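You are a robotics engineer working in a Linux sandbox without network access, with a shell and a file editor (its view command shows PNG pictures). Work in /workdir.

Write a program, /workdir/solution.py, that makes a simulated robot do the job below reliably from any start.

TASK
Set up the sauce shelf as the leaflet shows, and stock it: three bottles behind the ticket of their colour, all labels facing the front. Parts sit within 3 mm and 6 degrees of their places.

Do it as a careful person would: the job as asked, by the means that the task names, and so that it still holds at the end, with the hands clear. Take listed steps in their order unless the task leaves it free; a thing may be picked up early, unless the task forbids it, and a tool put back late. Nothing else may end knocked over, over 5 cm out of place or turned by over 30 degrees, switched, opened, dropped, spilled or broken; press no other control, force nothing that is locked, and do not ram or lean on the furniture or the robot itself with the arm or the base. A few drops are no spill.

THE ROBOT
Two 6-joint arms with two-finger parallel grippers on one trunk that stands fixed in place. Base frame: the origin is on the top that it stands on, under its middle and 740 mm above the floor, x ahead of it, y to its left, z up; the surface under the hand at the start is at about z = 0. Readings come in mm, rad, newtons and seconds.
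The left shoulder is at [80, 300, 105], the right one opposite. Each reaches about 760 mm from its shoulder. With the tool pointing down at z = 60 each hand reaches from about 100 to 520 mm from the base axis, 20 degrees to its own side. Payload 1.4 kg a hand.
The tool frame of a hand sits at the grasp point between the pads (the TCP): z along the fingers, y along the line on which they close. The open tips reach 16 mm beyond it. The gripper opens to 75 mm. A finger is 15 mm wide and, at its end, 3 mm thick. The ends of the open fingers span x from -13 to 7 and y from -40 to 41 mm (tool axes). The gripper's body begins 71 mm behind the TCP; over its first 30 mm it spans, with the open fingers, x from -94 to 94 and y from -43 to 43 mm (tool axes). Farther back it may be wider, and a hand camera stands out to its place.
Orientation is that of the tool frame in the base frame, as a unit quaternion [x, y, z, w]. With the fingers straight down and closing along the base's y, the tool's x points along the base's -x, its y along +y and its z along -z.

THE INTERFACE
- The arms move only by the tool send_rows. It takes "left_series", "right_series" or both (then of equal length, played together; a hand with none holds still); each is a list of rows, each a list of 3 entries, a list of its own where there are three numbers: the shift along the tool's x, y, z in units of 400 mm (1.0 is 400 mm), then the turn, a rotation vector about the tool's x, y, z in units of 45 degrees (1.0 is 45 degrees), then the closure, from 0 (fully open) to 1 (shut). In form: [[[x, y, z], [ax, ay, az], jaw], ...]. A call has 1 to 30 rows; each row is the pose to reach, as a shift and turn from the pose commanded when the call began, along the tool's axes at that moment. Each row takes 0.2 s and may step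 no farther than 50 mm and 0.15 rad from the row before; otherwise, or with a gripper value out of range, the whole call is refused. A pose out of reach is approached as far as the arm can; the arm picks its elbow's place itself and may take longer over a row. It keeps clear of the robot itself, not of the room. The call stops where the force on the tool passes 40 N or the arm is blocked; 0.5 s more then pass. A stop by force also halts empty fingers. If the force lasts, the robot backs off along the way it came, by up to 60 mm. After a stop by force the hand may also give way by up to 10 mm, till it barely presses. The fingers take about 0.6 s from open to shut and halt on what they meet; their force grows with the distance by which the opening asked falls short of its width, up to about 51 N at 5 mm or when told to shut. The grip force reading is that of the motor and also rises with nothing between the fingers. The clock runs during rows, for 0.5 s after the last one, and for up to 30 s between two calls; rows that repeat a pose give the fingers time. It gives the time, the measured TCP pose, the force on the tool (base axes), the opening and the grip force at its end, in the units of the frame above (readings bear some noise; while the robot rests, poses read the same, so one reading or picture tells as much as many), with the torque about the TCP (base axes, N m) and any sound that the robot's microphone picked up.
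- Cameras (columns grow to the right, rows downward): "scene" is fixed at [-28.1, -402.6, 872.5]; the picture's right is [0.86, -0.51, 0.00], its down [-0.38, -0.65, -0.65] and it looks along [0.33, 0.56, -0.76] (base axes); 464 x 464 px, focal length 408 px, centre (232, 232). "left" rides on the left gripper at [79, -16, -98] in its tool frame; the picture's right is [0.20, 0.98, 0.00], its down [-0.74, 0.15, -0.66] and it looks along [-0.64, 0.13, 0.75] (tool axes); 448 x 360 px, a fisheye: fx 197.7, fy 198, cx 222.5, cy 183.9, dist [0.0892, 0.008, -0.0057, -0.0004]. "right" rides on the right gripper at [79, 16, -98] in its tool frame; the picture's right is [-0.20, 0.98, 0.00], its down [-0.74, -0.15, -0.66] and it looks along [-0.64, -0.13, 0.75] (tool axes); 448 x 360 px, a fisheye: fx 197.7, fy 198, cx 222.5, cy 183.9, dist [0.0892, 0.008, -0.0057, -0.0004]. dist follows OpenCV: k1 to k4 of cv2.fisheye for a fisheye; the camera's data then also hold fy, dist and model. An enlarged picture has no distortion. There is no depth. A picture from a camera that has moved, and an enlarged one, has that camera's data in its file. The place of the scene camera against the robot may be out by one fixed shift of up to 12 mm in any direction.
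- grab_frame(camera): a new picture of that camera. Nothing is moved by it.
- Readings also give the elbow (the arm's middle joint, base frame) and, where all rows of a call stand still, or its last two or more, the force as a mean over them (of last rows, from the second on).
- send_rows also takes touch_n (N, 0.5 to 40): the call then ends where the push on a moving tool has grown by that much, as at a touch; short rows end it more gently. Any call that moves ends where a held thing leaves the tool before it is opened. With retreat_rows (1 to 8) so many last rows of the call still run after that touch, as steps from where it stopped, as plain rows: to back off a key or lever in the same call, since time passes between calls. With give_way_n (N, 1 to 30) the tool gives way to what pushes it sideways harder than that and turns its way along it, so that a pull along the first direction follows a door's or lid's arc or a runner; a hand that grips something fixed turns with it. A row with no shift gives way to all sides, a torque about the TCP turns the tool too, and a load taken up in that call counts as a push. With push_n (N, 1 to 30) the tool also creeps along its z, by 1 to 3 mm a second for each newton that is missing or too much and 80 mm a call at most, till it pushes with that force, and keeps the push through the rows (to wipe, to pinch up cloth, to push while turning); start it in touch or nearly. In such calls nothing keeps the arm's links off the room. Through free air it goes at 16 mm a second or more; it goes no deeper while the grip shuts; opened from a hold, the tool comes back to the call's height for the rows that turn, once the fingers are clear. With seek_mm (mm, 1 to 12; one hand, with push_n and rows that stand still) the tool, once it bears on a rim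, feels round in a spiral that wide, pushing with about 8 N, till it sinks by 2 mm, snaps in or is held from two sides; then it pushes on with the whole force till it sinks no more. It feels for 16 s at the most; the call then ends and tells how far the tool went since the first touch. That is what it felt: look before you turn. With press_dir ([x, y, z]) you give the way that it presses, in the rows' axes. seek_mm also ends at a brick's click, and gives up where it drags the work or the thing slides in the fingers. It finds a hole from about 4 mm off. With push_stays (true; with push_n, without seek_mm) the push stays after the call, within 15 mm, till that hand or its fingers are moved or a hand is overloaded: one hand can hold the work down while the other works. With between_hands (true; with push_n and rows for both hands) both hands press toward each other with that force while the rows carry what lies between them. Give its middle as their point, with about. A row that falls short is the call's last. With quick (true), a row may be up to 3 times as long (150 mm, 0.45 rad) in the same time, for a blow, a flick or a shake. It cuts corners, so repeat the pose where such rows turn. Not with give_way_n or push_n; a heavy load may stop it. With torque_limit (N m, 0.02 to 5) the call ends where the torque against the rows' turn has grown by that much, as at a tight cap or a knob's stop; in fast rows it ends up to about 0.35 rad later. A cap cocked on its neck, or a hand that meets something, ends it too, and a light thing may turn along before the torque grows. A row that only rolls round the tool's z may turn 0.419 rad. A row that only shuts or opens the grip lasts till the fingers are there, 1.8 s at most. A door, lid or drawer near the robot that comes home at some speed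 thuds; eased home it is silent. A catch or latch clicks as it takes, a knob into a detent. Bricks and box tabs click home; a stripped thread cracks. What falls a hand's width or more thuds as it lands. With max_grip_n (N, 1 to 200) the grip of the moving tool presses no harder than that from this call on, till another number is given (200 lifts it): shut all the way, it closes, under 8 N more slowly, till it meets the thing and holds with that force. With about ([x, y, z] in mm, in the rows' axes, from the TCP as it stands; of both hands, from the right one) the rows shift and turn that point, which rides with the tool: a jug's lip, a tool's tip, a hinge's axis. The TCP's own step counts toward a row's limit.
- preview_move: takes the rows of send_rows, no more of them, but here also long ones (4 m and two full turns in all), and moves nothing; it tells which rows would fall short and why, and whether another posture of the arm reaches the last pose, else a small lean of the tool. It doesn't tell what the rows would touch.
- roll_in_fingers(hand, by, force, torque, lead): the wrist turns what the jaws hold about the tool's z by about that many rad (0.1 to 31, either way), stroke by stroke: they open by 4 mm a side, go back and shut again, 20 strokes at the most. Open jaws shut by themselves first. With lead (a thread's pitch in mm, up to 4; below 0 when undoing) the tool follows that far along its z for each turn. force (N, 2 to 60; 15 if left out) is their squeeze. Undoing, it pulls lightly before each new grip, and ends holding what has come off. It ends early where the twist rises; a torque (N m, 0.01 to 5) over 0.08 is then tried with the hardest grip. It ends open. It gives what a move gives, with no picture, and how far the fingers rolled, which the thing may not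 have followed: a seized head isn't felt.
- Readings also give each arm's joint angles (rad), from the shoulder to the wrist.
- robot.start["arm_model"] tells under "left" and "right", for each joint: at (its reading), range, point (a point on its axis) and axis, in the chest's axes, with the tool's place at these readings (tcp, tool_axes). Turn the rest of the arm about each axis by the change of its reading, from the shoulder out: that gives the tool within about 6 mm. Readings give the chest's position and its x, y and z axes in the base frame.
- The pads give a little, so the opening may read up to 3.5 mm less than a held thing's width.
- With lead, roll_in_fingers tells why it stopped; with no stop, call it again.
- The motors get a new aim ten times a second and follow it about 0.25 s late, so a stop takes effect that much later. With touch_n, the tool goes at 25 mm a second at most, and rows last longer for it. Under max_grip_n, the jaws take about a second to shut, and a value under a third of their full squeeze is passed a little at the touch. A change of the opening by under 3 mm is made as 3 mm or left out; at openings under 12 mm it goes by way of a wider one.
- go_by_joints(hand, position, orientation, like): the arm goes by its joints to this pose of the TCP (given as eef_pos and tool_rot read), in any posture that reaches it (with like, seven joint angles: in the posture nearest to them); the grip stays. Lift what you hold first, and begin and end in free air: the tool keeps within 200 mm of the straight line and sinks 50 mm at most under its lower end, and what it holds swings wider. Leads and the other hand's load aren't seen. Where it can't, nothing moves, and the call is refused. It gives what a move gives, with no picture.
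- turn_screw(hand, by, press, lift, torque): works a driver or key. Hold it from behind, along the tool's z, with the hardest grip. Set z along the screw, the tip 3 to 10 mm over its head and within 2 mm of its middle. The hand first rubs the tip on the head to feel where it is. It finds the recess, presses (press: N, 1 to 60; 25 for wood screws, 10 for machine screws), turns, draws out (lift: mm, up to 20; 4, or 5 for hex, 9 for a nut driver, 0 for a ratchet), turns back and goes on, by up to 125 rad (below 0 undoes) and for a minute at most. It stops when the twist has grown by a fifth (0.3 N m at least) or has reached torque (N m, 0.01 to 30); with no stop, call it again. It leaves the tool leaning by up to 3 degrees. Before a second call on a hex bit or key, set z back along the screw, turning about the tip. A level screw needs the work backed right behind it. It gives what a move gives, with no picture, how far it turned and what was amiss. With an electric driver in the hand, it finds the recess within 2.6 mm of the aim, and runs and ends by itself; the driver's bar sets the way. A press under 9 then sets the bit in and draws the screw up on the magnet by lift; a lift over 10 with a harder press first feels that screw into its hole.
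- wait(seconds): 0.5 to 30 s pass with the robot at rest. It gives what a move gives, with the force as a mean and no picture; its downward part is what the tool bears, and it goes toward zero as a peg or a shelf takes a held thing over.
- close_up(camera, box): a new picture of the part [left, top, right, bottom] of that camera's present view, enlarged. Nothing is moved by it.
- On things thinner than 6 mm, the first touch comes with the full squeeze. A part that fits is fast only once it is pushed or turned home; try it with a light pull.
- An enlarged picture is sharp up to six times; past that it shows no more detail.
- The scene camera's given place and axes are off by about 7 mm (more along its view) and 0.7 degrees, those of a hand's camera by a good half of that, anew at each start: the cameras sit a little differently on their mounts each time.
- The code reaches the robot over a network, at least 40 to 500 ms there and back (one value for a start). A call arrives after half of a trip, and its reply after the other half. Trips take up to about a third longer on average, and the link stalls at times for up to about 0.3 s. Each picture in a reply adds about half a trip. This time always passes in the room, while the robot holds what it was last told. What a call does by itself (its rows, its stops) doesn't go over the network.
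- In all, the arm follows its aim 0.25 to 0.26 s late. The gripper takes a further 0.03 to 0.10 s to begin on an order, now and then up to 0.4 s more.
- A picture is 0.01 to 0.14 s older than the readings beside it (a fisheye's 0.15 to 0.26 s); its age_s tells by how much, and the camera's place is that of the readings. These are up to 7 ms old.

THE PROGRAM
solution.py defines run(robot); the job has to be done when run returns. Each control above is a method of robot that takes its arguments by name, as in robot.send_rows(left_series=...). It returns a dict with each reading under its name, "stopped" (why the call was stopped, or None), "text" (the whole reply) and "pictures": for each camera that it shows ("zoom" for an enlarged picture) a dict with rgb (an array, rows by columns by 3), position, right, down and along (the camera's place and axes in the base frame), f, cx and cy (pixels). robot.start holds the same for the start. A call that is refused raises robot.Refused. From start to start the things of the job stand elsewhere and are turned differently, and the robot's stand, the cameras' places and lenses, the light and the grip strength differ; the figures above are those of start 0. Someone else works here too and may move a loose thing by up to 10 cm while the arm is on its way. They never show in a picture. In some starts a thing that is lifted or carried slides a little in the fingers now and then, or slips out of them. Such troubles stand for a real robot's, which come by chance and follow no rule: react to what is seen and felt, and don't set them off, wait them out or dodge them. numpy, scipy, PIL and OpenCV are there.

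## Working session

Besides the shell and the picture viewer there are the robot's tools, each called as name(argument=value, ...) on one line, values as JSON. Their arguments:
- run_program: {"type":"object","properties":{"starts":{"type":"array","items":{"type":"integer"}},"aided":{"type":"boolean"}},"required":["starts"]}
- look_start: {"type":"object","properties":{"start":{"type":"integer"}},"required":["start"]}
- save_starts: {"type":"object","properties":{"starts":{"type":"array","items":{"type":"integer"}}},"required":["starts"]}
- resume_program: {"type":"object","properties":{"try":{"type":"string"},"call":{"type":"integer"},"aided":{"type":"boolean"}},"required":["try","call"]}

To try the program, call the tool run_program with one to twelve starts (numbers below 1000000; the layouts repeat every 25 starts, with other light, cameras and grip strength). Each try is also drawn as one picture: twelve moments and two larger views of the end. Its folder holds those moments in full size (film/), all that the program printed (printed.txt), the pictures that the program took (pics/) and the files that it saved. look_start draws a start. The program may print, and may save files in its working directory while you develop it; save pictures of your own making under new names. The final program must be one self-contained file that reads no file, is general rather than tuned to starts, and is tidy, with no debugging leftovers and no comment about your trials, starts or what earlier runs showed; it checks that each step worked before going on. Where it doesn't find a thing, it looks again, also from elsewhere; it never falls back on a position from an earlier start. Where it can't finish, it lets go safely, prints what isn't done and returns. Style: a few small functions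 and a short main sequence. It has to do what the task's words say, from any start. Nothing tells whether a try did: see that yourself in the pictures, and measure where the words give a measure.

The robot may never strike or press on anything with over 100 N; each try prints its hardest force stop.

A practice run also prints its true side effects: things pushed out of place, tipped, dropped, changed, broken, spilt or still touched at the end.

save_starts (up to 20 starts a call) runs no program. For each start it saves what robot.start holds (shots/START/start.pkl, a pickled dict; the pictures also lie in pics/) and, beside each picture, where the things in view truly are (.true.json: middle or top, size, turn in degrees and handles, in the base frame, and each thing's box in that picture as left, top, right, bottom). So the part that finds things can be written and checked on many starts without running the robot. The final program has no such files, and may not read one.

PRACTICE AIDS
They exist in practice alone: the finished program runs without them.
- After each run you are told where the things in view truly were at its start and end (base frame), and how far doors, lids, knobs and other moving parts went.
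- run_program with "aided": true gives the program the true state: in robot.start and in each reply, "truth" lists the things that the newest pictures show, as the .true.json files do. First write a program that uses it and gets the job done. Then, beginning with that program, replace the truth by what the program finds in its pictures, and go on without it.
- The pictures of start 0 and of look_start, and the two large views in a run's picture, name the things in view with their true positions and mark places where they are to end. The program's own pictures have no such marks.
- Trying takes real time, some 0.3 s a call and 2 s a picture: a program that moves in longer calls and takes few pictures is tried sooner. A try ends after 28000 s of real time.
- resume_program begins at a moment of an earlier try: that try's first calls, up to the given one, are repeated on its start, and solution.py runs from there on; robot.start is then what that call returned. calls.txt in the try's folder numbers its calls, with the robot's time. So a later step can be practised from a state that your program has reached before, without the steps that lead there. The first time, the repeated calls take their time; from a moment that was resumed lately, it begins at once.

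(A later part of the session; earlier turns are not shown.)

```bash
cd /workdir && cat src/geo.py src/shapes.py src/belief.py
```

```text
import contextlib
import copy
import itertools
from collections import namedtuple

import cv2
import numpy as np
from scipy.sparse import csr_matrix
from scipy.sparse.csgraph import dijkstra
from scipy.spatial.transform import Rotation

rad = np.radians


def turn(axis, angle):
    """Rotation matrices about base axis 0, 1 or 2; the angle may be an array."""
    angle = np.asarray(angle, float)
    out = np.zeros(angle.shape + (3, 3))
    i, j = (axis + 1) % 3, (axis + 2) % 3
    out[..., axis, axis] = 1
    out[..., i, i] = out[..., j, j] = np.cos(angle)
    out[..., j, i] = np.sin(angle)
    out[..., i, j] = -np.sin(angle)
    return out


def pose(p=(0, 0, 0), R=np.eye(3)):
    p, R = np.asarray(p, float), np.asarray(R, float)
    T = np.zeros(np.broadcast_shapes(p.shape[:-1], R.shape[:-2]) + (4, 4))
    T[..., :3, :3], T[..., :3, 3], T[..., 3, 3] = R, p, 1
    return T


def flat(x, y, yaw, z=0.0):
    return pose((x, y, z), turn(2, yaw))


def inv(T):
    Rt = np.swapaxes(T[..., :3, :3], -1, -2)
    return pose(-(Rt @ T[..., :3, 3:])[..., 0], Rt)


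def carry(T, points):
    return np.asarray(points, float) @ np.swapaxes(T[..., :3, :3], -1, -2) + T[..., None, :3, 3]


def at(T, point):
    return T[..., :3, :3] @ np.asarray(point, float) + T[..., :3, 3]


def twist(x):
    return pose(x[:3], Rotation.from_rotvec(x[3:6]).as_matrix())


def untwist(T):
    return np.r_[T[:3, 3], Rotation.from_matrix(T[:3, :3]).as_rotvec()]


def yaw_of(T):
    return np.arctan2(T[..., 1, 0], T[..., 0, 0])


def wrap(angle):
    return (angle + np.pi) % (2 * np.pi) - np.pi


def norm(v):
    return np.sqrt(np.einsum("...i,...i", v, v))


def ramp(value, zero, one):
    return np.clip((value - zero) / (one - zero), 0, 1)


def raised(T, height):
    return pose((0, 0, height)) @ T


def small_steps(T, others, size):
    """Twists, in the axes of T and per unit of size, to poses that are very near T."""
    D = inv(T) @ others
    return np.vstack([D[:, :3, 3].T, D[:, 2, 1], D[:, 0, 2], D[:, 1, 0]]) / size


def adjoint(T):
    """Turns a twist in the axes of T into one in the axes that T is given in."""
    out = np.zeros((6, 6))
    out[:3, :3] = out[3:, 3:] = T[:3, :3]
    out[:3, 3:] = np.cross(T[:3, 3], T[:3, :3].T).T
    return out


DOWN = np.diag([-1.0, 1.0, -1.0])
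BASE = {"left": np.array([60.0, 300.0, 0.0]), "right": np.array([60.0, -300.0, 0.0])}
SHOULDER = np.array([20.0, 0.0, 105.0])
UPPER, FORE, WRIST = 264.0, np.array([245.0, 0.0, 60.0]), 74.0
TCP_FROM_WRIST = np.array([44.0, 0.0, 166.3])
LOW = np.array([-2.58, -1.535, 0.035, -1.535, -1.535, -2.059])
HIGH = np.array([2.58, 2.059, 3.054, 1.535, 1.535, 2.059])


def joints_of(side, read):
    s = -1 if side == "left" else 1
    return np.array([s * read[0], read[1], read[3], read[4], s * (np.pi / 2 - read[5]), -s * read[6]])


def joints_to(side, q):
    s = -1 if side == "left" else 1
    return [s * q[0], q[1], 0.0, q[2], q[3], np.pi / 2 - s * q[4], -s * q[5]]


def chain(side, q):
    """Tool pose and the points of shoulder, elbow, wrist pitch, wrist centre and wrist motor."""
    q = np.asarray(q, float)
    pan = turn(2, q[..., 0])
    pitch = pan @ turn(1, q[..., 1] + q[..., 2] + q[..., 3] - np.pi)
    shoulder = BASE[side] + pan @ SHOULDER
    elbow = shoulder + (pan @ turn(1, q[..., 1]))[..., 2] * UPPER
    fore = elbow + pan @ turn(1, q[..., 1] + q[..., 2] - np.pi / 2) @ FORE
    wrist = fore - pitch[..., 2] * WRIST
    R = pitch @ turn(0, q[..., 4]) @ turn(2, q[..., 5]) @ DOWN
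    points = np.stack([shoulder, elbow, fore, wrist, wrist + 68 * pitch[..., 0]], -2)
    return pose(wrist + R @ TCP_FROM_WRIST, R), points


def fk(side, q):
    return chain(side, q)[0]


def jacobian(side, q):
    """Twist of the tool, in its own axes, per radian of each joint."""
    return small_steps(fk(side, q), fk(side, q + 1e-5 * np.eye(6)), 1e-5)


def ik(side, T):
    """Joint angles for tool poses, and how far (rad) they stay from the arm's limits."""
    R = T[..., :3, :3]
    w = T[..., :3, 3] - R @ TCP_FROM_WRIST - BASE[side]
    pan = np.arctan2(w[..., 1], w[..., 0])
    M = turn(2, -pan) @ R @ DOWN
    pitch = np.arctan2(M[..., 0, 2], M[..., 2, 2])
    yaw = -np.arcsin(np.clip(M[..., 1, 2], -1, 1))
    roll = np.arctan2(M[..., 1, 0], M[..., 1, 1])
    r = np.hypot(w[..., 0], w[..., 1]) - SHOULDER[0] + WRIST * np.sin(pitch)
    z = w[..., 2] - SHOULDER[2] + WRIST * np.cos(pitch)
    fore = np.linalg.norm(FORE)
    c = (r * r + z * z - UPPER ** 2 - fore ** 2) / (2 * UPPER * fore)
    bend = np.arccos(np.clip(c, -1, 1))
    lift = np.arctan2(r, z) - np.arctan2(fore * np.sin(bend), UPPER + fore * np.cos(bend))
    elbow = bend + np.arctan2(FORE[2], FORE[0])
    q = np.stack([pan, lift, elbow, pitch + np.pi - lift - elbow, yaw, roll], -1)
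    margin = np.minimum(q - LOW, HIGH - q).min(-1)
    return q, np.minimum(margin, np.where(c < 1, 0.5 * (bend - 0.3), 0.85 - c))


def tool_axes(heading, lean):
    """Fingers down, leaning ahead along the heading; the camera is behind them."""
    return turn(2, heading) @ turn(1, -np.asarray(lean, float)) @ DOWN
from geo import *

# A shape has boxes (middle, half size, corner radius) that fill it, samples of its edges
# (point, direction, two face normals, kind) and spots (point, colour, weight) of known colour.
Shape = namedtuple("Shape", "name boxes edges spots")
SHARP, SMOOTH, RIM = 0, 1, 2
WHITE, WOOD, RED, DARK, GREEN, YELLOW, BENCH, HOLE = range(8)
UP = np.array([0.0, 0.0, 1.0])


def box(low, high, radius=0.0):
    return [*np.add(low, high) / 2, *np.subtract(high, low) / 2, radius]


def spots(colour, weight, xs, ys, zs):
    points = list(itertools.product(xs, ys, zs))
    return [[*p, colour, weight / len(points)] for p in points]


def edge(a, b, n1, n2, kind, step):
    length = norm(b - a)
    count = max(1, round(length / step))
    return [[*(a + (b - a) * (i + 0.5) / count), *(b - a) / length, *n1, *n2, kind] for i in range(count)]


def prism(corners, low, high, step, axes=np.eye(3)):
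    """Edges of an anticlockwise outline that is drawn out along the third of the axes."""
    points, along = np.asarray(corners, float) @ axes[:2], axes[2]
    sides = np.roll(points, -1, 0) - points
    normals = np.cross(sides / norm(sides)[:, None], along)
    rows = []
    for a, side, n, before in zip(points, sides, normals, np.roll(normals, 1, 0)):
        rows += edge(a + low * along, a + side + low * along, n, -along, SHARP, step)
        rows += edge(a + high * along, a + side + high * along, n, along, SHARP, step)
        if np.cross(before, n) @ along > 0:
            kind = SMOOTH if before @ n > 0.8 else SHARP
            rows += edge(a + low * along, a + high * along, before, n, kind, min(step, (high - low) / 2))
    return rows


def rectangle(x0, y0, x1, y1):
    return [(x0, y0), (x1, y0), (x1, y1), (x0, y1)]


def arc(x, y, radius, angles):
    return [(x + radius * np.cos(a), y + radius * np.sin(a)) for a in rad(angles)]


def slotted(name, x, y0, y1, top, slots, colours):
    """A block with slots (x, y, length, width) in its top."""
    edges = prism(rectangle(-x, y0, x, y1), 0, top, 9)
    for sx, sy, length, width in slots:
        rim = np.c_[rectangle(sx - length / 2, sy - width / 2, sx + length / 2, sy + width / 2), [top] * 4]
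        for a, b in zip(rim, np.roll(rim, -1, 0)):
            edges += edge(a, b, UP, np.cross(b - a, UP) / norm(b - a), RIM, max(3.5, norm(b - a) / 10))
    return Shape(name, np.array([box((-x, y0, 0), (x, y1, top))]), np.array(edges), np.array(colours))


UPRIGHT = np.array([[1.0, 0, 0], [0, 0, 1], [0, -1, 0]])


def plate(name, half, thick, height, tabs, tab_half, tab, colours, corner=0.0, rail=0.0):
    """An upright plate; its origin is in the middle of the edge that it rests on."""
    foot = [(x + dx * tab_half, -dz * tab) for x in tabs for dx, dz in ((-1, 0), (-1, 1), (1, 1), (1, 0))]
    top = [(half, height - rail), (-half, height - rail)]
    if corner:
        top = arc(half - corner, height - corner, corner, [0, 22, 45, 68, 90])
        top += [(-x, z) for x, z in top[::-1]]
    edges = prism([(-half, 0)] + foot + [(half, 0)] + top, -thick / 2, thick / 2, min(6, half / 8), UPRIGHT)
    edges = [e for e in edges if (e[2] > 3 - tab or not tab) and not (rail and e[2] >= height - rail)]
    if rail:
        edges += prism(rectangle(-half, height - rail, half, height), -2, 2, 6, UPRIGHT)
    boxes = [box((-half, -thick / 2, 0), (half, thick / 2, height))]
    boxes += [box((x - tab_half, -thick / 2, -tab), (x + tab_half, thick / 2, 0)) for x in tabs]
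    return Shape(name, np.array(boxes), np.array(edges), np.array(colours))


def ticket(name, colour):
    return plate(name + " ticket", 24, 3, 34, [0], 12, 12, spots(colour, 1, (-18, -9, 0, 9, 18), [0], [31]), corner=3)


def bottle(name, colour):
    around = np.arange(0, 360, 12)
    body = [e for e in prism(arc(0, 0, 25, around), 20, 70, 10) if e[12] == SMOOTH]
    edges = body + prism(arc(0, 0, CAP_RADIUS, around), 103, 118.3, 4)
    colours = spots(colour, 1, (-10, 0, 10), (-10, 0, 10), [118]) + spots(RED, 0.3, [0], [0], (76, 84))
    colours += [[x, y, 118, colour, -0.08] for x, y in arc(0, 0, 27, np.arange(0, 360, 30))]
    boxes = [box((-r, -r, low), (r, r, high), r) for r, low, high in ((25, 0, 84), (22, 84, 96), (CAP_RADIUS, 96, 118))]
    return Shape(name + " bottle", np.array(boxes), np.array(edges), np.array(colours))


def leaflet():
    slope = pose(R=turn(0, -LEAFLET_LEAN))
    edges = prism(rectangle(-210, 0, 210, 297), -1, 1, 15, UPRIGHT @ slope[:3, :3].T)
    printed = spots(WHITE, 1, np.linspace(-200, 200, 9), [0], (10, 135, 288))
    printed += spots(WHITE, 0.5, (-200, -100, 48, 200), [0], (40, 100, 170))
    printed += spots(GREEN, 0.2, [92], [0], (45, 70, 95)) + spots(YELLOW, 0.2, [124], [0], (45, 70, 95))
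    colours = [[*at(slope, s[:3]), *s[3:]] for s in printed]
    colours += spots(WHITE, -1, np.linspace(-200, 200, 9), [-14], [0])
    colours += spots(BENCH, 0.3, (-228, 228), (5, 25), [0])
    steps = np.linspace(0, 297, 11)[:, None] * slope[:3, 2]
    boxes = [box((-212, a[1], 0), (212, 200, b[2])) for a, b in zip(steps, steps[1:])]
    return Shape("leaflet", np.array(boxes), np.array(edges), np.array(colours))


CAP_RADIUS, LEAFLET_LEAN = 18.7, rad(35)
DECK_TOP, RACK_TOP, HOLDER_TOP, POCKET = 36.0, 31.0, 19.0, 14.0
LANES = {"green": -64.0, "yellow": 0.0, "black": 64.0}
HUES = {"green": GREEN, "yellow": YELLOW, "black": DARK}
DIVIDER_X, DIVIDER_Y, BOARD_Y, FENCE_Y, TICKET_Y = (-96.0, -32.0, 32.0, 96.0), 7.5, 88.7, -73.0, -92.3
ROWS_Y = (59.5, 7.5, -44.5)
IN_RACK = {"divider": (-112.0, -78.0, -44.0, -10.0), "fence": 24.5, "header": 65.5, "board": 109.5}
IN_HOLDER = (-78.0, 0.0, 78.0)

DECK_SLOTS = ([(x, DIVIDER_Y + y, 4, 15) for x in DIVIDER_X for y in (-50, 50)]
              + [(x, y, *size) for x in (-64, 64) for y, size in ((BOARD_Y, (33, 6)), (FENCE_Y, (17, 4)))]
              + [(x, TICKET_Y, 25, 4) for x in LANES.values()])
DECK = slotted("deck", 110, -102.5, 102.5, DECK_TOP, DECK_SLOTS,
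               spots(WHITE, 1, (-103, -50, 0, 50, 103), (-82, -20, 30, 96), [DECK_TOP])
               + spots(WHITE, -0.4, (-124, 124), (-80, -30, 30, 80), [DECK_TOP])
               + spots(WHITE, -0.4, (-90, -30, 30, 90), (-116, 116), [DECK_TOP])
               + [[x, y, DECK_TOP, HOLE, 0.06] for x, y, _, _ in DECK_SLOTS])
RACK = slotted("rack", 109.3, -126, 125, RACK_TOP,
               [(x, y, 15, 4) for x in (-50, 50) for y in IN_RACK["divider"]]
               + [(x, IN_RACK[part], *size) for x in (-64, 64) for part, size in (("fence", (17, 4)), ("board", (33, 6)))]
               + [(0, IN_RACK["header"], 205, 13)],
               spots(WOOD, 1, (-102, 102), (-118, -80, -40, 0, 88, 118), [RACK_TOP])
               + spots(WOOD, 0.3, (-50, 0, 50), [-120], [RACK_TOP])
               + spots(WOOD, -0.5, (-135, 135), (-110, -50, 10, 70), [16])
               + spots(WOOD, -0.3, (-80, 0, 80), [-150], [16]))
HOLDER = slotted("holder", 105.5, -16, 16, HOLDER_TOP, [(x, 0, 25, 4) for x in IN_HOLDER],
                 spots(WOOD, 1, (-100, -45, -33, 33, 45, 100), (-9, 0, 9), [HOLDER_TOP])
                 + spots(BENCH, 0.6, (-100, -39, 39, 100), (-40, 40), [10])
                 + spots(BENCH, 0.3, (-120, 120), [0], [10]))
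DIVIDER = plate("divider", 76, 3, 46, (-50, 50), 7, 12, spots(DARK, 0.2, (-65, -30, 0, 30, 65), [0], (15, 35)), corner=10)
FENCE = plate("fence", 100, 3, 40, (-64, 64), 8, 12, spots(RED, 0.2, (-90, -45, 0, 45, 90), [0], [38]), rail=5)
BOARD = plate("board", 97, 5, 150, (-64, 64), 16, 24, spots(BENCH, -0.3, (-85, 0, 85), [0], (60, 135)))
HEADER = plate("header", 102, 12, 50, [], 0, 0, spots(RED, 0.5, (-92, -45, 0, 45, 92), [0], [48]))
TICKETS = {name: ticket(name, colour) for name, colour in HUES.items()}
ANY_TICKET = plate("ticket", 24, 3, 34, [0], 12, 12, spots(WOOD, -0.3, (-15, 0, 15), [0], [28]) + spots(BENCH, -0.3, (-15, 0, 15), [0], [28]), corner=3)
BOTTLES = {name: bottle(name, colour) for name, colour in HUES.items()}
LEAFLET = leaflet()
WEIGHTS = {"divider": 0.3, "fence": 0.3, "board": 1.2, "header": 0.8, **{b.name: 2.5 for b in BOTTLES.values()}}
from shapes import *


def spread(mm, degrees):
    return np.r_[np.broadcast_to(mm, 3), rad(np.broadcast_to(degrees, 3))]


class Belief:
    """One Kalman filter for all that is uncertain: joint errors, camera mounts and the things' poses."""

    def __init__(self):
        self.x, self.P = np.zeros(0), np.zeros((0, 0))

    def add(self, sigma):
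        part = slice(len(self.x), len(self.x) + len(sigma))
        self.x, self.P = np.pad(self.x, (0, len(sigma))), np.pad(self.P, (0, len(sigma)))
        self.fade(part, 0.0, sigma)
        return part

    def fade(self, part, keep, sigma):
        """Keeps this share of what is known of a part, and adds new doubt: spreads, or a root of a covariance."""
        sigma = np.diag(sigma) if np.ndim(sigma) == 1 else sigma
        self.x[part] *= keep
        self.P[part] *= keep
        self.P[:, part] *= keep
        self.P[part, part] += sigma @ sigma.T

    def between(self, viewer, thing):
        """The thing's pose in the viewer's frame, and its twist per unit of the state."""
        T = thing.T
        return inv(viewer.T) @ T, adjoint(inv(T)) @ (thing.screws() - viewer.screws())

    def update(self, viewer, thing, C, H, b):
        """Takes in a measurement: information H and gradient b of the pose near C."""
        start = self.x.copy()
        for _ in range(3):
            now, A = self.between(viewer, thing)
            off = untwist(inv(C) @ now) + A @ (start - self.x)
            gain = self.P @ A.T @ np.linalg.inv(np.eye(6) + H @ A @ self.P @ A.T)
            self.x = start + gain @ (b - H @ off)
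        self.P = self.P - gain @ H @ A @ self.P
        self.P = (self.P + self.P.T) / 2

    def surprise(self, viewer, thing, C, H, b):
        """How unlikely such a measurement is, as a chi-square."""
        now, A = self.between(viewer, thing)
        pull = b - H @ untwist(inv(C) @ now)
        return pull @ np.linalg.solve(H + H @ A @ self.P @ A.T @ H + 1e-6 * np.eye(6), pull)

    def pin(self, viewer, thing, C, rows):
        """Takes in that the thing is at C as far as these rows, each over its spread, see its twist."""
        self.update(viewer, thing, C, rows.T @ rows, np.zeros(6))


class Frame:
    """A pose on a parent frame (None is the bench), with a correction kept in the belief."""

    def __init__(self, belief, parent, local, sigma, shape=None):
        self.belief, self.shape, self.part = belief, shape, belief.add(sigma)
        self.parent, self.local = parent, local
        self.labelled, self.home, self.relays, self.placings = False, None, 0, 0

    def put(self, parent, local, sigma):
        self.parent, self.local = parent, local
        self.belief.fade(self.part, 0.0, sigma)

    def doubt(self, sigma):
        self.belief.fade(self.part, 1.0, sigma)

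    def move_onto(self, parent):
        """Lets it ride on another frame from now on."""
        change = np.eye(len(self.belief.x))
        local, change[self.part] = self.belief.between(parent, self)
        self.parent, self.local = parent, local
        self.belief.x[self.part], self.belief.P = 0, change @ self.belief.P @ change.T

    @property
    def on_parent(self):
        return self.local @ twist(self.belief.x[self.part])

    @property
    def T(self):
        return self.parent.T @ self.on_parent if self.parent else self.on_parent

    def screws(self):
        S = self.parent.screws() if self.parent else np.zeros((6, len(self.belief.x)))
        S[:, self.part] = adjoint(self.T)
        S[:3, self.part][:, :3] = (self.parent.T @ self.local if self.parent else self.local)[:3, :3]
        return S
```

```bash
cd /workdir && cat src/sight.py src/body.py
```

```text
from belief import *

SWELL = 0.2
BENCH_COLOUR = np.array([0.5, 0.625, 0.55])


class Picture:
    """A picture with its lens; T is the best estimate of where it was taken from."""

    def __init__(self, data, camera):
        self.rgb, self.camera, self.T = np.asarray(data["rgb"]), camera, camera.T
        self.f = np.array([data["f"], data.get("fy", data["f"])])
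        self.centre = np.array([data["cx"], data["cy"]]) - 0.5
        self.dist = data.get("dist")
        self.smooth = cv2.GaussianBlur(self.rgb.astype(np.float32), (0, 0), 0.5)
        self.clear = np.ones(self.rgb.shape[:2], np.uint8)
        if self.dist is not None:
            self.clear = cv2.circle(self.clear * 0, tuple(int(v) for v in self.centre), 226, 1, -1)
        self.clear[:2] = self.clear[-2:] = self.clear[:, :2] = self.clear[:, -2:] = 0

    def project(self, P):
        """Pixels of points in the camera's frame."""
        if self.dist is None:
            return np.clip(P[..., :2] / np.maximum(P[..., 2:], 1e-3) * self.f + self.centre, -9000, 9000)
        r = norm(P[..., :2]) + 1e-9
        angle = np.minimum(np.arctan2(r, P[..., 2]), 1.5)
        scale = angle * np.polyval([*self.dist[::-1], 1], angle * angle) / r
        return P[..., :2] * scale[..., None] * self.f + self.centre

    def shrunk(self, factor):
        small, size = copy.copy(self), (np.array(self.clear.shape[::-1]) / factor).astype(int)
        scale = size / self.clear.shape[::-1]
        small.f, small.centre = self.f * scale, (self.centre + 0.5) * scale - 0.5
        small.smooth, small.clear = (cv2.resize(image, size, interpolation=cv2.INTER_AREA) for image in (self.smooth, self.clear))
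        return small

    def see(self, points):
        return self.project((points - self.T[:3, 3]) @ self.T[:3, :3])

    def mask(self, centres, radii):
        """Marks the hull of some spheres as hidden."""
        corners = np.array(list(itertools.product((-0.65, 0.65), repeat=3)))
        P = carry(inv(self.T), (centres[:, None] + radii[:, None, None] * corners).reshape(-1, 3))
        if (P[:, 2] > 15).any():
            hull = cv2.convexHull(self.project(P[P[:, 2] > 15]).astype(np.int32))
            cv2.fillConvexPoly(self.clear, hull, 0)

    def shows(self, uv):
        return sample(self.clear, uv, cv2.INTER_NEAREST) > 0

    def balanced(self):
        """Colours in which the deck is white, judged by the green of the bench."""
        rgb = cv2.GaussianBlur(self.rgb.astype(np.float32), (0, 0), 0.6)
        r, g, b = np.moveaxis(rgb + 4, 2, 0)
        bench = (g > 1.08 * r) & (g < 1.7 * r) & (g > 1.03 * b) & (g < 1.55 * b) & (g > 55)
        if bench.mean() > 0.08:
            self.camera.white = np.percentile(rgb[bench], 60, axis=0) / BENCH_COLOUR
        return rgb / self.camera.white.astype(np.float32)

    def colours(self):
        """How well each pixel fits each of the colours that spots can have."""
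        r, g, b = np.moveaxis(self.balanced() + 0.04, 2, 0)
        red, blue, top = np.log(r / g), np.log(b / g), np.maximum(np.maximum(r, g), b)
        plain = ramp(red, -0.16, -0.1) * ramp(red, 0.22, 0.14) * ramp(blue, -0.3, -0.18)
        around = cv2.morphologyEx(g, cv2.MORPH_CLOSE, np.ones((9, 9)))
        return [plain * ramp(g, 0.55, 0.7),
                ramp(red, 0.1, 0.18) * ramp(red, 0.65, 0.5) * ramp(blue, -0.15, -0.25) * ramp(blue, -1.0, -0.8),
                ramp(red, 0.45, 0.7),
                ramp(top, 0.55, 0.4) * ramp(abs(red), 0.35, 0.2) * ramp(abs(blue), 0.5, 0.3),
                ramp(red, -0.42, -0.6),
                ramp(blue, -0.7, -1.0) * ramp(red, 0.5, 0.35) * ramp(red, -0.3, -0.15),
                ramp(red, -0.08, -0.14) * ramp(red, -0.5, -0.38) * ramp(g, 0.22, 0.32),
                ramp(around - g, 0.05, 0.3) * ramp(around, 0.65, 0.8)]


def sample(image, uv, how=cv2.INTER_LINEAR):
    """Values of an image at an array of pixels."""
    rows = uv.reshape(-1 if uv.ndim > 2 else 1, uv.shape[-2], 2).astype(np.float32)
    if not rows.size:
        return np.zeros(uv.shape[:-1] + image.shape[2:])
    return cv2.remap(image, rows, None, how).reshape(uv.shape[:-1] + image.shape[2:])


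def behind(points, eye, T, boxes, margin):
    """Which points are hidden from the eye by boxes at pose T."""
    a = carry(inv(T), points)
    d = at(inv(T), eye) - a
    a = (a + d * (1.5 / norm(d))[:, None])[:, None] - boxes[:, :3]
    half = boxes[:, 3:6] + [margin, margin, min(margin, 0.0)] - np.outer(boxes[:, 6], [0.1, 0.1, 0])
    with np.errstate(divide="ignore", invalid="ignore"):
        t1, t2 = (-half - a) / d[:, None], (half - a) / d[:, None]
    enter, leave = np.minimum(t1, t2).max(2), np.maximum(t1, t2).min(2)
    return ((enter < leave) & (leave > 0) & (enter < 1)).any(1)


def edges_in_view(picture, things, C, around):
    """The things' edge samples that show from C; around holds all things' poses in that frame.

    A last column tells which of them are outlines, which are nearly always seen."""
    E = np.vstack([np.c_[carry(around[t], t.shape.edges[:, :3]),
                         (t.shape.edges[:, 3:12].reshape(-1, 3) @ around[t][:3, :3].T).reshape(-1, 9),
                         t.shape.edges[:, 12], np.full(len(t.shape.edges), i)] for i, t in enumerate(things)])
    eye = inv(C)[:3, 3]
    to_eye = (eye - E[:, :3]) / norm(eye - E[:, :3])[:, None]
    first, second = (E[:, 6:9] * to_eye).sum(1), (E[:, 9:12] * to_eye).sum(1)
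    seen = np.choose(E[:, 12].astype(int), [(first > 0) | (second > 0), first * second < 0, first > 0.2])
    seen &= (abs((E[:, 3:6] * to_eye).sum(1)) < 0.97) & picture.shows(picture.project(carry(C, E[:, :3])))
    for other, T in around.items():
        own = E[:, 13] == (things.index(other) if other in things else -1)
        for these, margin in ((seen & ~own, 1.0), (seen & own, -0.4 - other.shape.boxes[0, 6] / 5)):
            if these.any():
                seen[these] = ~behind(E[these, :3], eye, T, other.shape.boxes, margin)
    E[:, 13] = (first * second < 0) | (E[:, 12] == RIM)
    return E[seen]


def pixel_motion(picture, C, points):
    """Pixels of a thing's points, and how they move with its twist."""
    P = carry(C, points)
    uv = picture.project(P)
    shift = (picture.project(P[:, None] + 0.05 * C[:3, :3].T) - uv[:, None]).swapaxes(1, 2) / 0.05
    return uv, np.concatenate([shift, np.cross(points[:, None], shift)], 2)


def steps_across(picture, C, E, doubt):
    """For each edge sample, the colour steps near it: offsets, weights and their bright sides."""
    uv, motion = pixel_motion(picture, C, E[:, :3])
    along = (motion[:, :, :3] @ E[:, 3:6, None])[..., 0]
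    along /= norm(along)[:, None] + 1e-9
    across = along[:, ::-1] * [-1, 1]
    across *= np.sign(np.einsum("ni,nij,nj->n", across, motion[:, :, :3], E[:, 9:12]) + 1e-9)[:, None]
    J = np.einsum("ni,nij->nj", across, motion)
    reach = np.clip(3 * norm(J @ doubt), 2.0, 16.0)
    s = np.arange(-np.ceil(reach.max()) - 1.25, np.ceil(reach.max()) + 1.3, 0.5)
    line = uv[:, None] + s[:, None] * across[:, None]
    profile = np.log(sum(sample(picture.smooth, line + k * along[:, None]) for k in (-1, 0, 1)) / 3 + 20)
    step, s = profile[:, 3:] - profile[:, :-3], (s[3:] + s[:-3]) / 2
    bright = step.mean(2)
    size = np.sqrt(bright ** 2 + 3 * step.var(2))
    size = np.where(E[:, 12:13] == RIM, np.maximum(bright, 0), size)
    a, b, c = size[:, :-2], size[:, 1:-1], size[:, 2:]
    offset = s[1:-1] + 0.25 * (a - c) / np.minimum(a - 2 * b + c, -1e-6)
    peak = (b >= a) & (b > c) & (abs(s[1:-1]) < reach[:, None]) & picture.shows(line[:, 2:-3])
    weight = peak * ramp(b, 0.02, 0.12) * (0.6 + 0.4 * ramp(b, 0.1, 0.5))
    best = np.argsort(-weight, 1)[:, :4 if reach.max() > 4 else 2]
    return J, *(np.take_along_axis(v, best, 1) for v in (offset * peak, weight, np.sign(bright[:, 1:-1])))


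def root(covariance):
    values, vectors = np.linalg.eigh(covariance)
    return vectors * np.sqrt(np.maximum(values, 0))


def nearest_steps(predicted, offset, weight, width):
    """Gives each sample to the colour steps near its predicted offset: their weight and mean."""
    share = weight * np.exp(-0.5 * ((offset - predicted[..., None]) / width) ** 2)
    return share.max(-1), (share ** 2 * offset).sum(-1) / ((share ** 2).sum(-1) + 1e-12)


def best_shift(J, offset, weight, rng):
    """The shift, in units of its doubt, that lays the most samples on colour steps."""
    wide, trust = np.percentile(norm(J), 70), min(1.0, 50 / len(J))
    z = np.zeros((1, 6))
    if wide > 0.7:
        z = np.vstack([z, 1.2 * rng.standard_normal((int(min(900, 120 * wide ** 2)), 6))])
    for width, keep in zip(np.geomspace(max(wide / 2.5, 0.9), 0.55, 6), (40, 20, 12, 8, 4, 1)):
        w, s = nearest_steps(z @ J.T, offset, weight, width)
        best = np.argsort(0.3 * (z * z).sum(1) - trust * w.sum(1))[:keep]
        w, s = w[best] * trust / width ** 2, s[best]
        z = np.linalg.solve((J.T * w[:, None]) @ J + np.eye(6), ((w * s) @ J)[..., None])[..., 0]
    return z[0]


Match = namedtuple("Match", "C H b count share")


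def match_edges(picture, things, C, doubt, around, rng):
    """Fits the things' edges to the picture, starting at C; doubt is a root of its covariance."""
    E = edges_in_view(picture, things, C, around)
    if len(E) < 8:
        return Match(C, None, None, 0, 0.0)
    for _ in range(5):
        wide = np.percentile(norm(pixel_motion(picture, C, E[:, :3])[1] @ doubt), 70)
        J, offset, weight, _ = steps_across(picture.shrunk(min(wide / 4, 8)) if wide > 5 else picture, C, E, doubt)
        C = C @ twist(doubt @ best_shift(J @ doubt, offset, weight, rng))
        doubt = doubt * min(1.0, max(0.35, 0.7 / wide))
        if wide < 1.0:
            break
    E = edges_in_view(picture, things, C, around)
    if len(E) < 8:
        return Match(C, None, None, 0, 0.0)
    J, offset, weight, bright = steps_across(picture, C, E, np.zeros((6, 6)))
    mm = norm(J[:, :3])
    w, s = nearest_steps(np.zeros(len(E)), offset, weight, np.hypot(0.6, 0.25 * mm)[:, None])
    share = np.average(w > 0.25, weights=0.3 + E[:, 13])
    w = w * min(1.0, 50 / len(E)) / (0.35 ** 2 + (0.15 * mm) ** 2)
    # Glare moves edges toward their dark side, and rounded corners move them inward.
    glare = np.take_along_axis(bright, abs(offset - s[:, None]).argmin(1)[:, None], 1)
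    J = np.c_[J, 0.25 * glare, SWELL * (J[:, :3] * (E[:, 6:9] + E[:, 9:12])).sum(1) * (E[:, 12] != RIM)]
    H, b = (J.T * w) @ J, J.T @ (w * s)
    bias = H[:6, 6:] @ np.linalg.inv(H[6:, 6:] + np.eye(2))
    H, b = H[:6, :6] - bias @ H[6:, :6], b[:6] - bias @ b[6:]
    blur = np.linalg.inv(np.eye(6) + H * spread(0.3 / np.median(mm), 0) ** 2)
    return Match(C, blur @ H, blur @ b, len(E), share)


def colour_score(maps, S, uv):
    return sum(sample(maps[int(c)], uv[..., S[:, 3] == c, :]) @ S[S[:, 3] == c, 4] for c in set(S[:, 3]))


def match_colours(picture, S, C, doubt, rng):
    """Narrows a wide doubt down by the colour spots S; returns the new pose and doubt."""
    maps = [m * picture.clear for m in picture.colours()]
    z, scatter = np.zeros(6), 1.3 * np.eye(6)
    for _ in range(7):
        uv, motion = pixel_motion(picture, C @ twist(doubt @ z), S[:, :3])
        blur = max(0.8, 0.2 * np.median(norm(motion @ doubt @ scatter)))
        blurred = {c: cv2.GaussianBlur(maps[int(c)], (0, 0), blur) for c in set(S[:, 3])}
        tries = rng.standard_normal((1500, 6)) @ scatter.T
        score = colour_score(blurred, S, uv + (tries @ (motion @ doubt).reshape(-1, 6).T).reshape(1500, -1, 2))
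        best = tries[np.argsort(0.006 * ((z + tries) ** 2).sum(1) - score / abs(S[:, 4]).sum() * 2)[:60]]
        z, scatter = z + best.mean(0), root(np.cov(best.T) + 0.15 * scatter @ scatter.T)
    pixels_left = max(3.0, 3.0 * np.median(norm(motion[..., :3])))
    return C @ twist(doubt @ z), doubt * min(1.0, pixels_left / np.median(norm(motion @ doubt)))


def score_map(pictures, S, middle, span, yaws, cell):
    """How well the spots S fit the pictures at each yaw and each place of a square of the bench."""
    pad = int(norm(S[:, :2]).max() / cell) + 1
    size = int(2 * span / cell) + 1
    axis = (np.arange(size + 2 * pad) - pad) * cell - span
    grid = np.stack(np.meshgrid(middle[0] + axis, middle[1] + axis, [0.0], indexing="ij"), -1)[:, :, 0]
    levels = np.round(S[:, 2] / 6) * 6
    layers = {key: 0.0 for key in zip(levels, S[:, 3])}
    cover = {level: 0.4 for level in levels}
    for picture in pictures:
        maps = picture.colours()
        for level in cover:
            points = (grid + [0, 0, level]).astype(np.float32)
            uv, rays = picture.see(points), points - picture.T[:3, 3]
            seen = picture.shows(uv) * ramp(-rays[..., 2] / norm(rays), 0.15, 0.5)
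            cover[level] = cover[level] + seen
            for colour in set(S[levels == level, 3]):
                layers[level, colour] = layers[level, colour] + seen * sample(maps[int(colour)], uv)
    layers = {key: cv2.GaussianBlur(np.float32(layer / cover[key[0]]), (0, 0), 0.7) for key, layer in layers.items()}
    scores = np.zeros((len(yaws), size, size), np.float32)
    for score, yaw in zip(scores, yaws):
        shifts = np.round(carry(flat(0, 0, yaw), S[:, :3])[:, :2] / cell).astype(int) + pad
        for (i, j), level, spot in zip(shifts, levels, S):
            score += np.float32(spot[4]) * layers[level, spot[3]][i:i + size, j:j + size]
    return scores / S[S[:, 4] > 0, 4].sum(), grid[pad:-pad, pad:-pad]


def likely_places(pictures, S, middle, span, yaws, cell, count=1, apart=45.0, taken=None):
    """The best places for a thing with the spots S, as (score, pose); taken rules points out."""
    scores, grid = score_map(pictures, S, middle, span, yaws, cell)
    best, found = scores.max(0), []
    if taken:
        best[taken(grid.reshape(-1, 3)).reshape(best.shape)] = -9
    for _ in range(count):
        i, j = np.unravel_index(best.argmax(), best.shape)
        found.append((best[i, j], flat(*grid[i, j, :2], yaws[scores[:, i, j].argmax()])))
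        best[norm(grid - grid[i, j]) < apart] = -9
    return found
from sight import *

PLAY = np.array([0.003, 0.003, 0.003, 0.004, 0.004, 0.004])
JITTER = np.array([0.001, 0.0006, 0.0006, 0.0008, 0.0015, 0.001])


def finger_balls():
    """Spheres (x, y from the pad's face, z, radius) that fill one finger."""
    rows = []
    for h in (-14, -7, 0, 8, 17, 28, 40, 52, 62):
        r = np.interp(h, (-16, 0, 40, 55), (1.6, 3, 7, 14))
        far = np.interp(h, (-16, 28, 47, 55), (-4, -45, -70, -93))
        rows += [(x, r, -h, r) for x in np.linspace(8 - r, far + r, max(2, round((8 - far) / max(9, 1.7 * r))))]
    return np.array(rows)


FINGER = finger_balls()
PALM = np.array([(x, y, -82, 15) for x in (-80, -55, -29, -3) for y in (-30, -10, 10, 30)])
NECK = np.array([(-44, 0, -h, 31) for h in (112, 140, 168)])
BRACKET = np.array([(89, 18, -111, 19), (62, 11, -122, 14), (36, 6, -127, 13), (8, 2, -127, 14)])
LINKS = ((0, 1, 6, 40), (1, 2, 6, 38), (2, 3, 2, 36), (3, 4, 2, 37))
GROUPS = np.cumsum([len(FINGER)] * 2 + [len(PALM), len(NECK), len(BRACKET)] + [n for _, _, n, _ in LINKS[:-1]])


def balls(side, q, gap):
    """Centres and radii of spheres that fill the arm and its gripper."""
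    T, points = chain(side, q)
    finger, mirror = FINGER + [0, gap / 2, 0, 0], np.array([1, -1, 1, 1])
    hand = np.vstack([finger, finger * mirror, PALM, NECK, BRACKET * mirror if side == "left" else BRACKET])
    centres, radii = [carry(T, hand[:, :3])], [hand[:, 3]]
    for a, b, count, radius in LINKS:
        share = np.arange(1, count + 1)[:, None] / count
        centres.append(points[..., a, None, :] * (1 - share) + points[..., b, None, :] * share)
        radii.append(np.full(count, radius))
    return np.concatenate(centres, -2), np.concatenate(radii)


def camera_pose(data):
    axes = Rotation.from_matrix(np.array([data["right"], data["down"], data["along"]]).T)
    return pose(data["position"], axes.as_matrix())


class Arm:
    """What is known of one arm: its readings and, from the belief, where it truly is."""

    def __init__(self, belief, side, start):
        self.belief, self.side, self.held, self.grasp = belief, side, None, None
        self.offset, self.play = belief.add(rad([0.6, 0.6, 0.7, 2.8, 2.3, 2.3])), belief.add(PLAY)
        self.base = belief.add(np.full(3, 3.0))
        # The readings are about right for the TCP straight ahead, whatever the wrist's errors.
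        ahead = ik(side, pose(BASE[side] + [340, 0, 120], DOWN))[0]
        self.lever = -DOWN @ jacobian(side, ahead)[:3] * [0, 0, 0, 1, 1, 1]
        self.read = joints_of(side, start[side + "_joint angles"])
        self.command, self.opening = self.read, 75.0
        self.take(start)
        mount = inv(fk(side, self.read)) @ camera_pose(start["pictures"][side])
        self.camera = Frame(belief, self, mount, spread(5, 0.45))

    def take(self, reply):
        read = joints_of(self.side, reply[self.side + "_joint angles"])
        moved = abs(read - self.read).max()
        if moved > 0.0015:
            keep = np.exp(-moved / 0.25)
            self.belief.fade(self.play, keep, np.hypot(PLAY * np.sqrt(1 - keep ** 2), JITTER))
            self.belief.fade(self.offset, 1.0, np.full(6, 0.0008 * np.sqrt(moved)))
        self.read, self.gap = read, reply[self.side + "_finger_gap"]

    @property
    def error(self):
        return self.belief.x[self.offset] + self.belief.x[self.play]

    @property
    def q(self):
        return self.read + self.error

    @property
    def shift(self):
        return self.belief.x[self.base] + self.lever @ self.belief.x[self.offset]

    @property
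    def T(self):
        return self.fk(self.q)

    def fk(self, q):
        return pose(self.shift) @ fk(self.side, q)

    def ik(self, T):
        q, margin = ik(self.side, pose(-self.shift) @ T)
        read = q - self.belief.x[self.offset]
        return q, np.minimum(margin + 0.04, np.minimum(read - LOW, HIGH - read).min(-1))

    def balls(self, q, gap):
        centres, radii = balls(self.side, q, gap)
        return centres + self.shift, radii

    def screws(self):
        S = np.zeros((6, len(self.belief.x)))
        S[:, self.offset] = S[:, self.play] = adjoint(self.T) @ jacobian(self.side, self.q)
        S[:3, self.offset] += self.lever
        S[:3, self.base] = np.eye(3)
        return S


SEATED = spread((0.4, 0.4, 0.2), (1.5, 0.1, 0.3))


def on_bench(mm, degrees):
    return spread((mm, mm, 1.5), (0.15, 0.15, degrees))


class Cell:
    """The work cell as far as it is known, and the cameras that tell about it."""

    def __init__(self, robot):
        self.robot, self.belief, self.rng = robot, Belief(), np.random.default_rng(1)
        self.arms = {side: Arm(self.belief, side, robot.start) for side in BASE}
        self.cameras = {side: arm.camera for side, arm in self.arms.items()}
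        self.cameras["scene"] = Frame(self.belief, None, camera_pose(robot.start["pictures"]["scene"]), spread(10, 0.8))
        for camera in self.cameras.values():
            camera.white = np.full(3, 200.0)
        self.lenses = {name: Picture(robot.start["pictures"][name], camera) for name, camera in self.cameras.items()}
        self.things, self.bounds = [], {}

    def add(self, shape, parent, local, sigma):
        self.things.append(Frame(self.belief, parent, local, sigma, shape))
        return self.things[-1]

    def take(self, reply):
        for arm in self.arms.values():
            arm.take(reply)
        return reply

    def snap(self, name, box=None):
        reply = self.robot.grab_frame(camera=name) if box is None else self.robot.close_up(camera=name, box=box)
        picture = Picture(reply["pictures"][name if box is None else "zoom"], self.cameras[name])
        picture.name, picture.read = name, self.arms[name].read if name in self.arms else None
        for side, arm in self.arms.items():
            picture.mask(BASE[side] + np.array([[0, 0, 20], [0, 0, 110]]), np.array([60.0, 60.0]))
            centres, radii = arm.balls(arm.q, arm.gap)
            for i, group in enumerate(np.split(np.arange(len(radii)), GROUPS)):
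                if i < 4 if side == name else not arm.held:
                    picture.mask(centres[group], radii[group] + (1.5 if side == name else 10))
        return picture

    def zoom(self, name, points):
        """A picture that is enlarged as far as it can be with these points in it."""
        lens = self.lenses[name]
        uv, size = lens.project(carry(inv(lens.camera.T), points)), np.array(lens.rgb.shape[1::-1])
        low, high = np.clip(uv.min(0) - 12, 0, size - 60), np.clip(uv.max(0) + 12, 60, size)
        side = max(*(high - low), 76)
        corner = np.clip((low + high - side) / 2, 0, size - side).astype(int)
        return self.snap(name, [*corner.tolist(), *(corner + int(side)).tolist()] if side < 300 else None)

    def other(self, arm):
        return next(other for other in self.arms.values() if other is not arm)

    def remove(self, thing):
        self.things = [t for t in self.things if t not in self.family(thing)]

    def named(self, *words):
        return [t for t in self.things if any(word in t.shape.name for word in words)]

    def family(self, thing):
        """A thing and all that sits on it."""
        return [thing] + [t for child in self.things if child.parent is thing for t in self.family(child)]

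    def spots_of(self, thing):
        return np.vstack([np.c_[carry(inv(thing.T) @ t.T, t.shape.spots[:, :3]), t.shape.spots[:, 3:]]
                          for t in self.family(thing)])

    def match(self, picture, thing, whole=False, slack=np.zeros((6, 6))):
        """Looks for a thing, or for it and all on it, near where it is believed to be."""
        C, A = self.belief.between(picture.camera, thing)
        doubt = root(A @ self.belief.P @ A.T + np.diag(spread(0.5, 0.1) ** 2) + slack @ slack.T)
        back = inv(thing.T)
        around = {t: back @ t.T for t in self.things}
        S = self.spots_of(thing)
        S, starts = S[picture.shows(picture.project(carry(C, S[:, :3])))], [(C, doubt)]
        if norm(doubt[:3]).max() > 7:
            starts += [(C, doubt / 2)] + [match_colours(picture, S, C, doubt, self.rng) for _ in range(len(S) > 12)]
        matches = [match_edges(picture, self.family(thing) if whole else [thing], *start, around, self.rng) for start in starts]
        return max(matches, key=lambda match: match.share * match.count ** 0.2)

    def locate(self, picture, thing, whole=False, slack=None, share=0.6, count=20):
        """Refines the belief by a thing's edges in a new picture; tells whether they fit, or None if too few show.

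        With slack, a root of a covariance, the thing may have shifted since it was last seen."""
        match = self.match(picture, thing, whole)
        if slack is not None:
            shifted = self.match(picture, thing, whole, slack)
            match = shifted if shifted.share > match.share + 0.03 and shifted.count >= count else match
        if match.count < count:
            return None
        if match.share < share:
            return False
        if slack is not None:
            thing.doubt(slack * (1.0 if self.belief.surprise(picture.camera, thing, *match[:3]) > 10 else 0.1))
        self.belief.update(picture.camera, thing, match.C, match.H, match.b)
        picture.T = picture.camera.T
        return True
```

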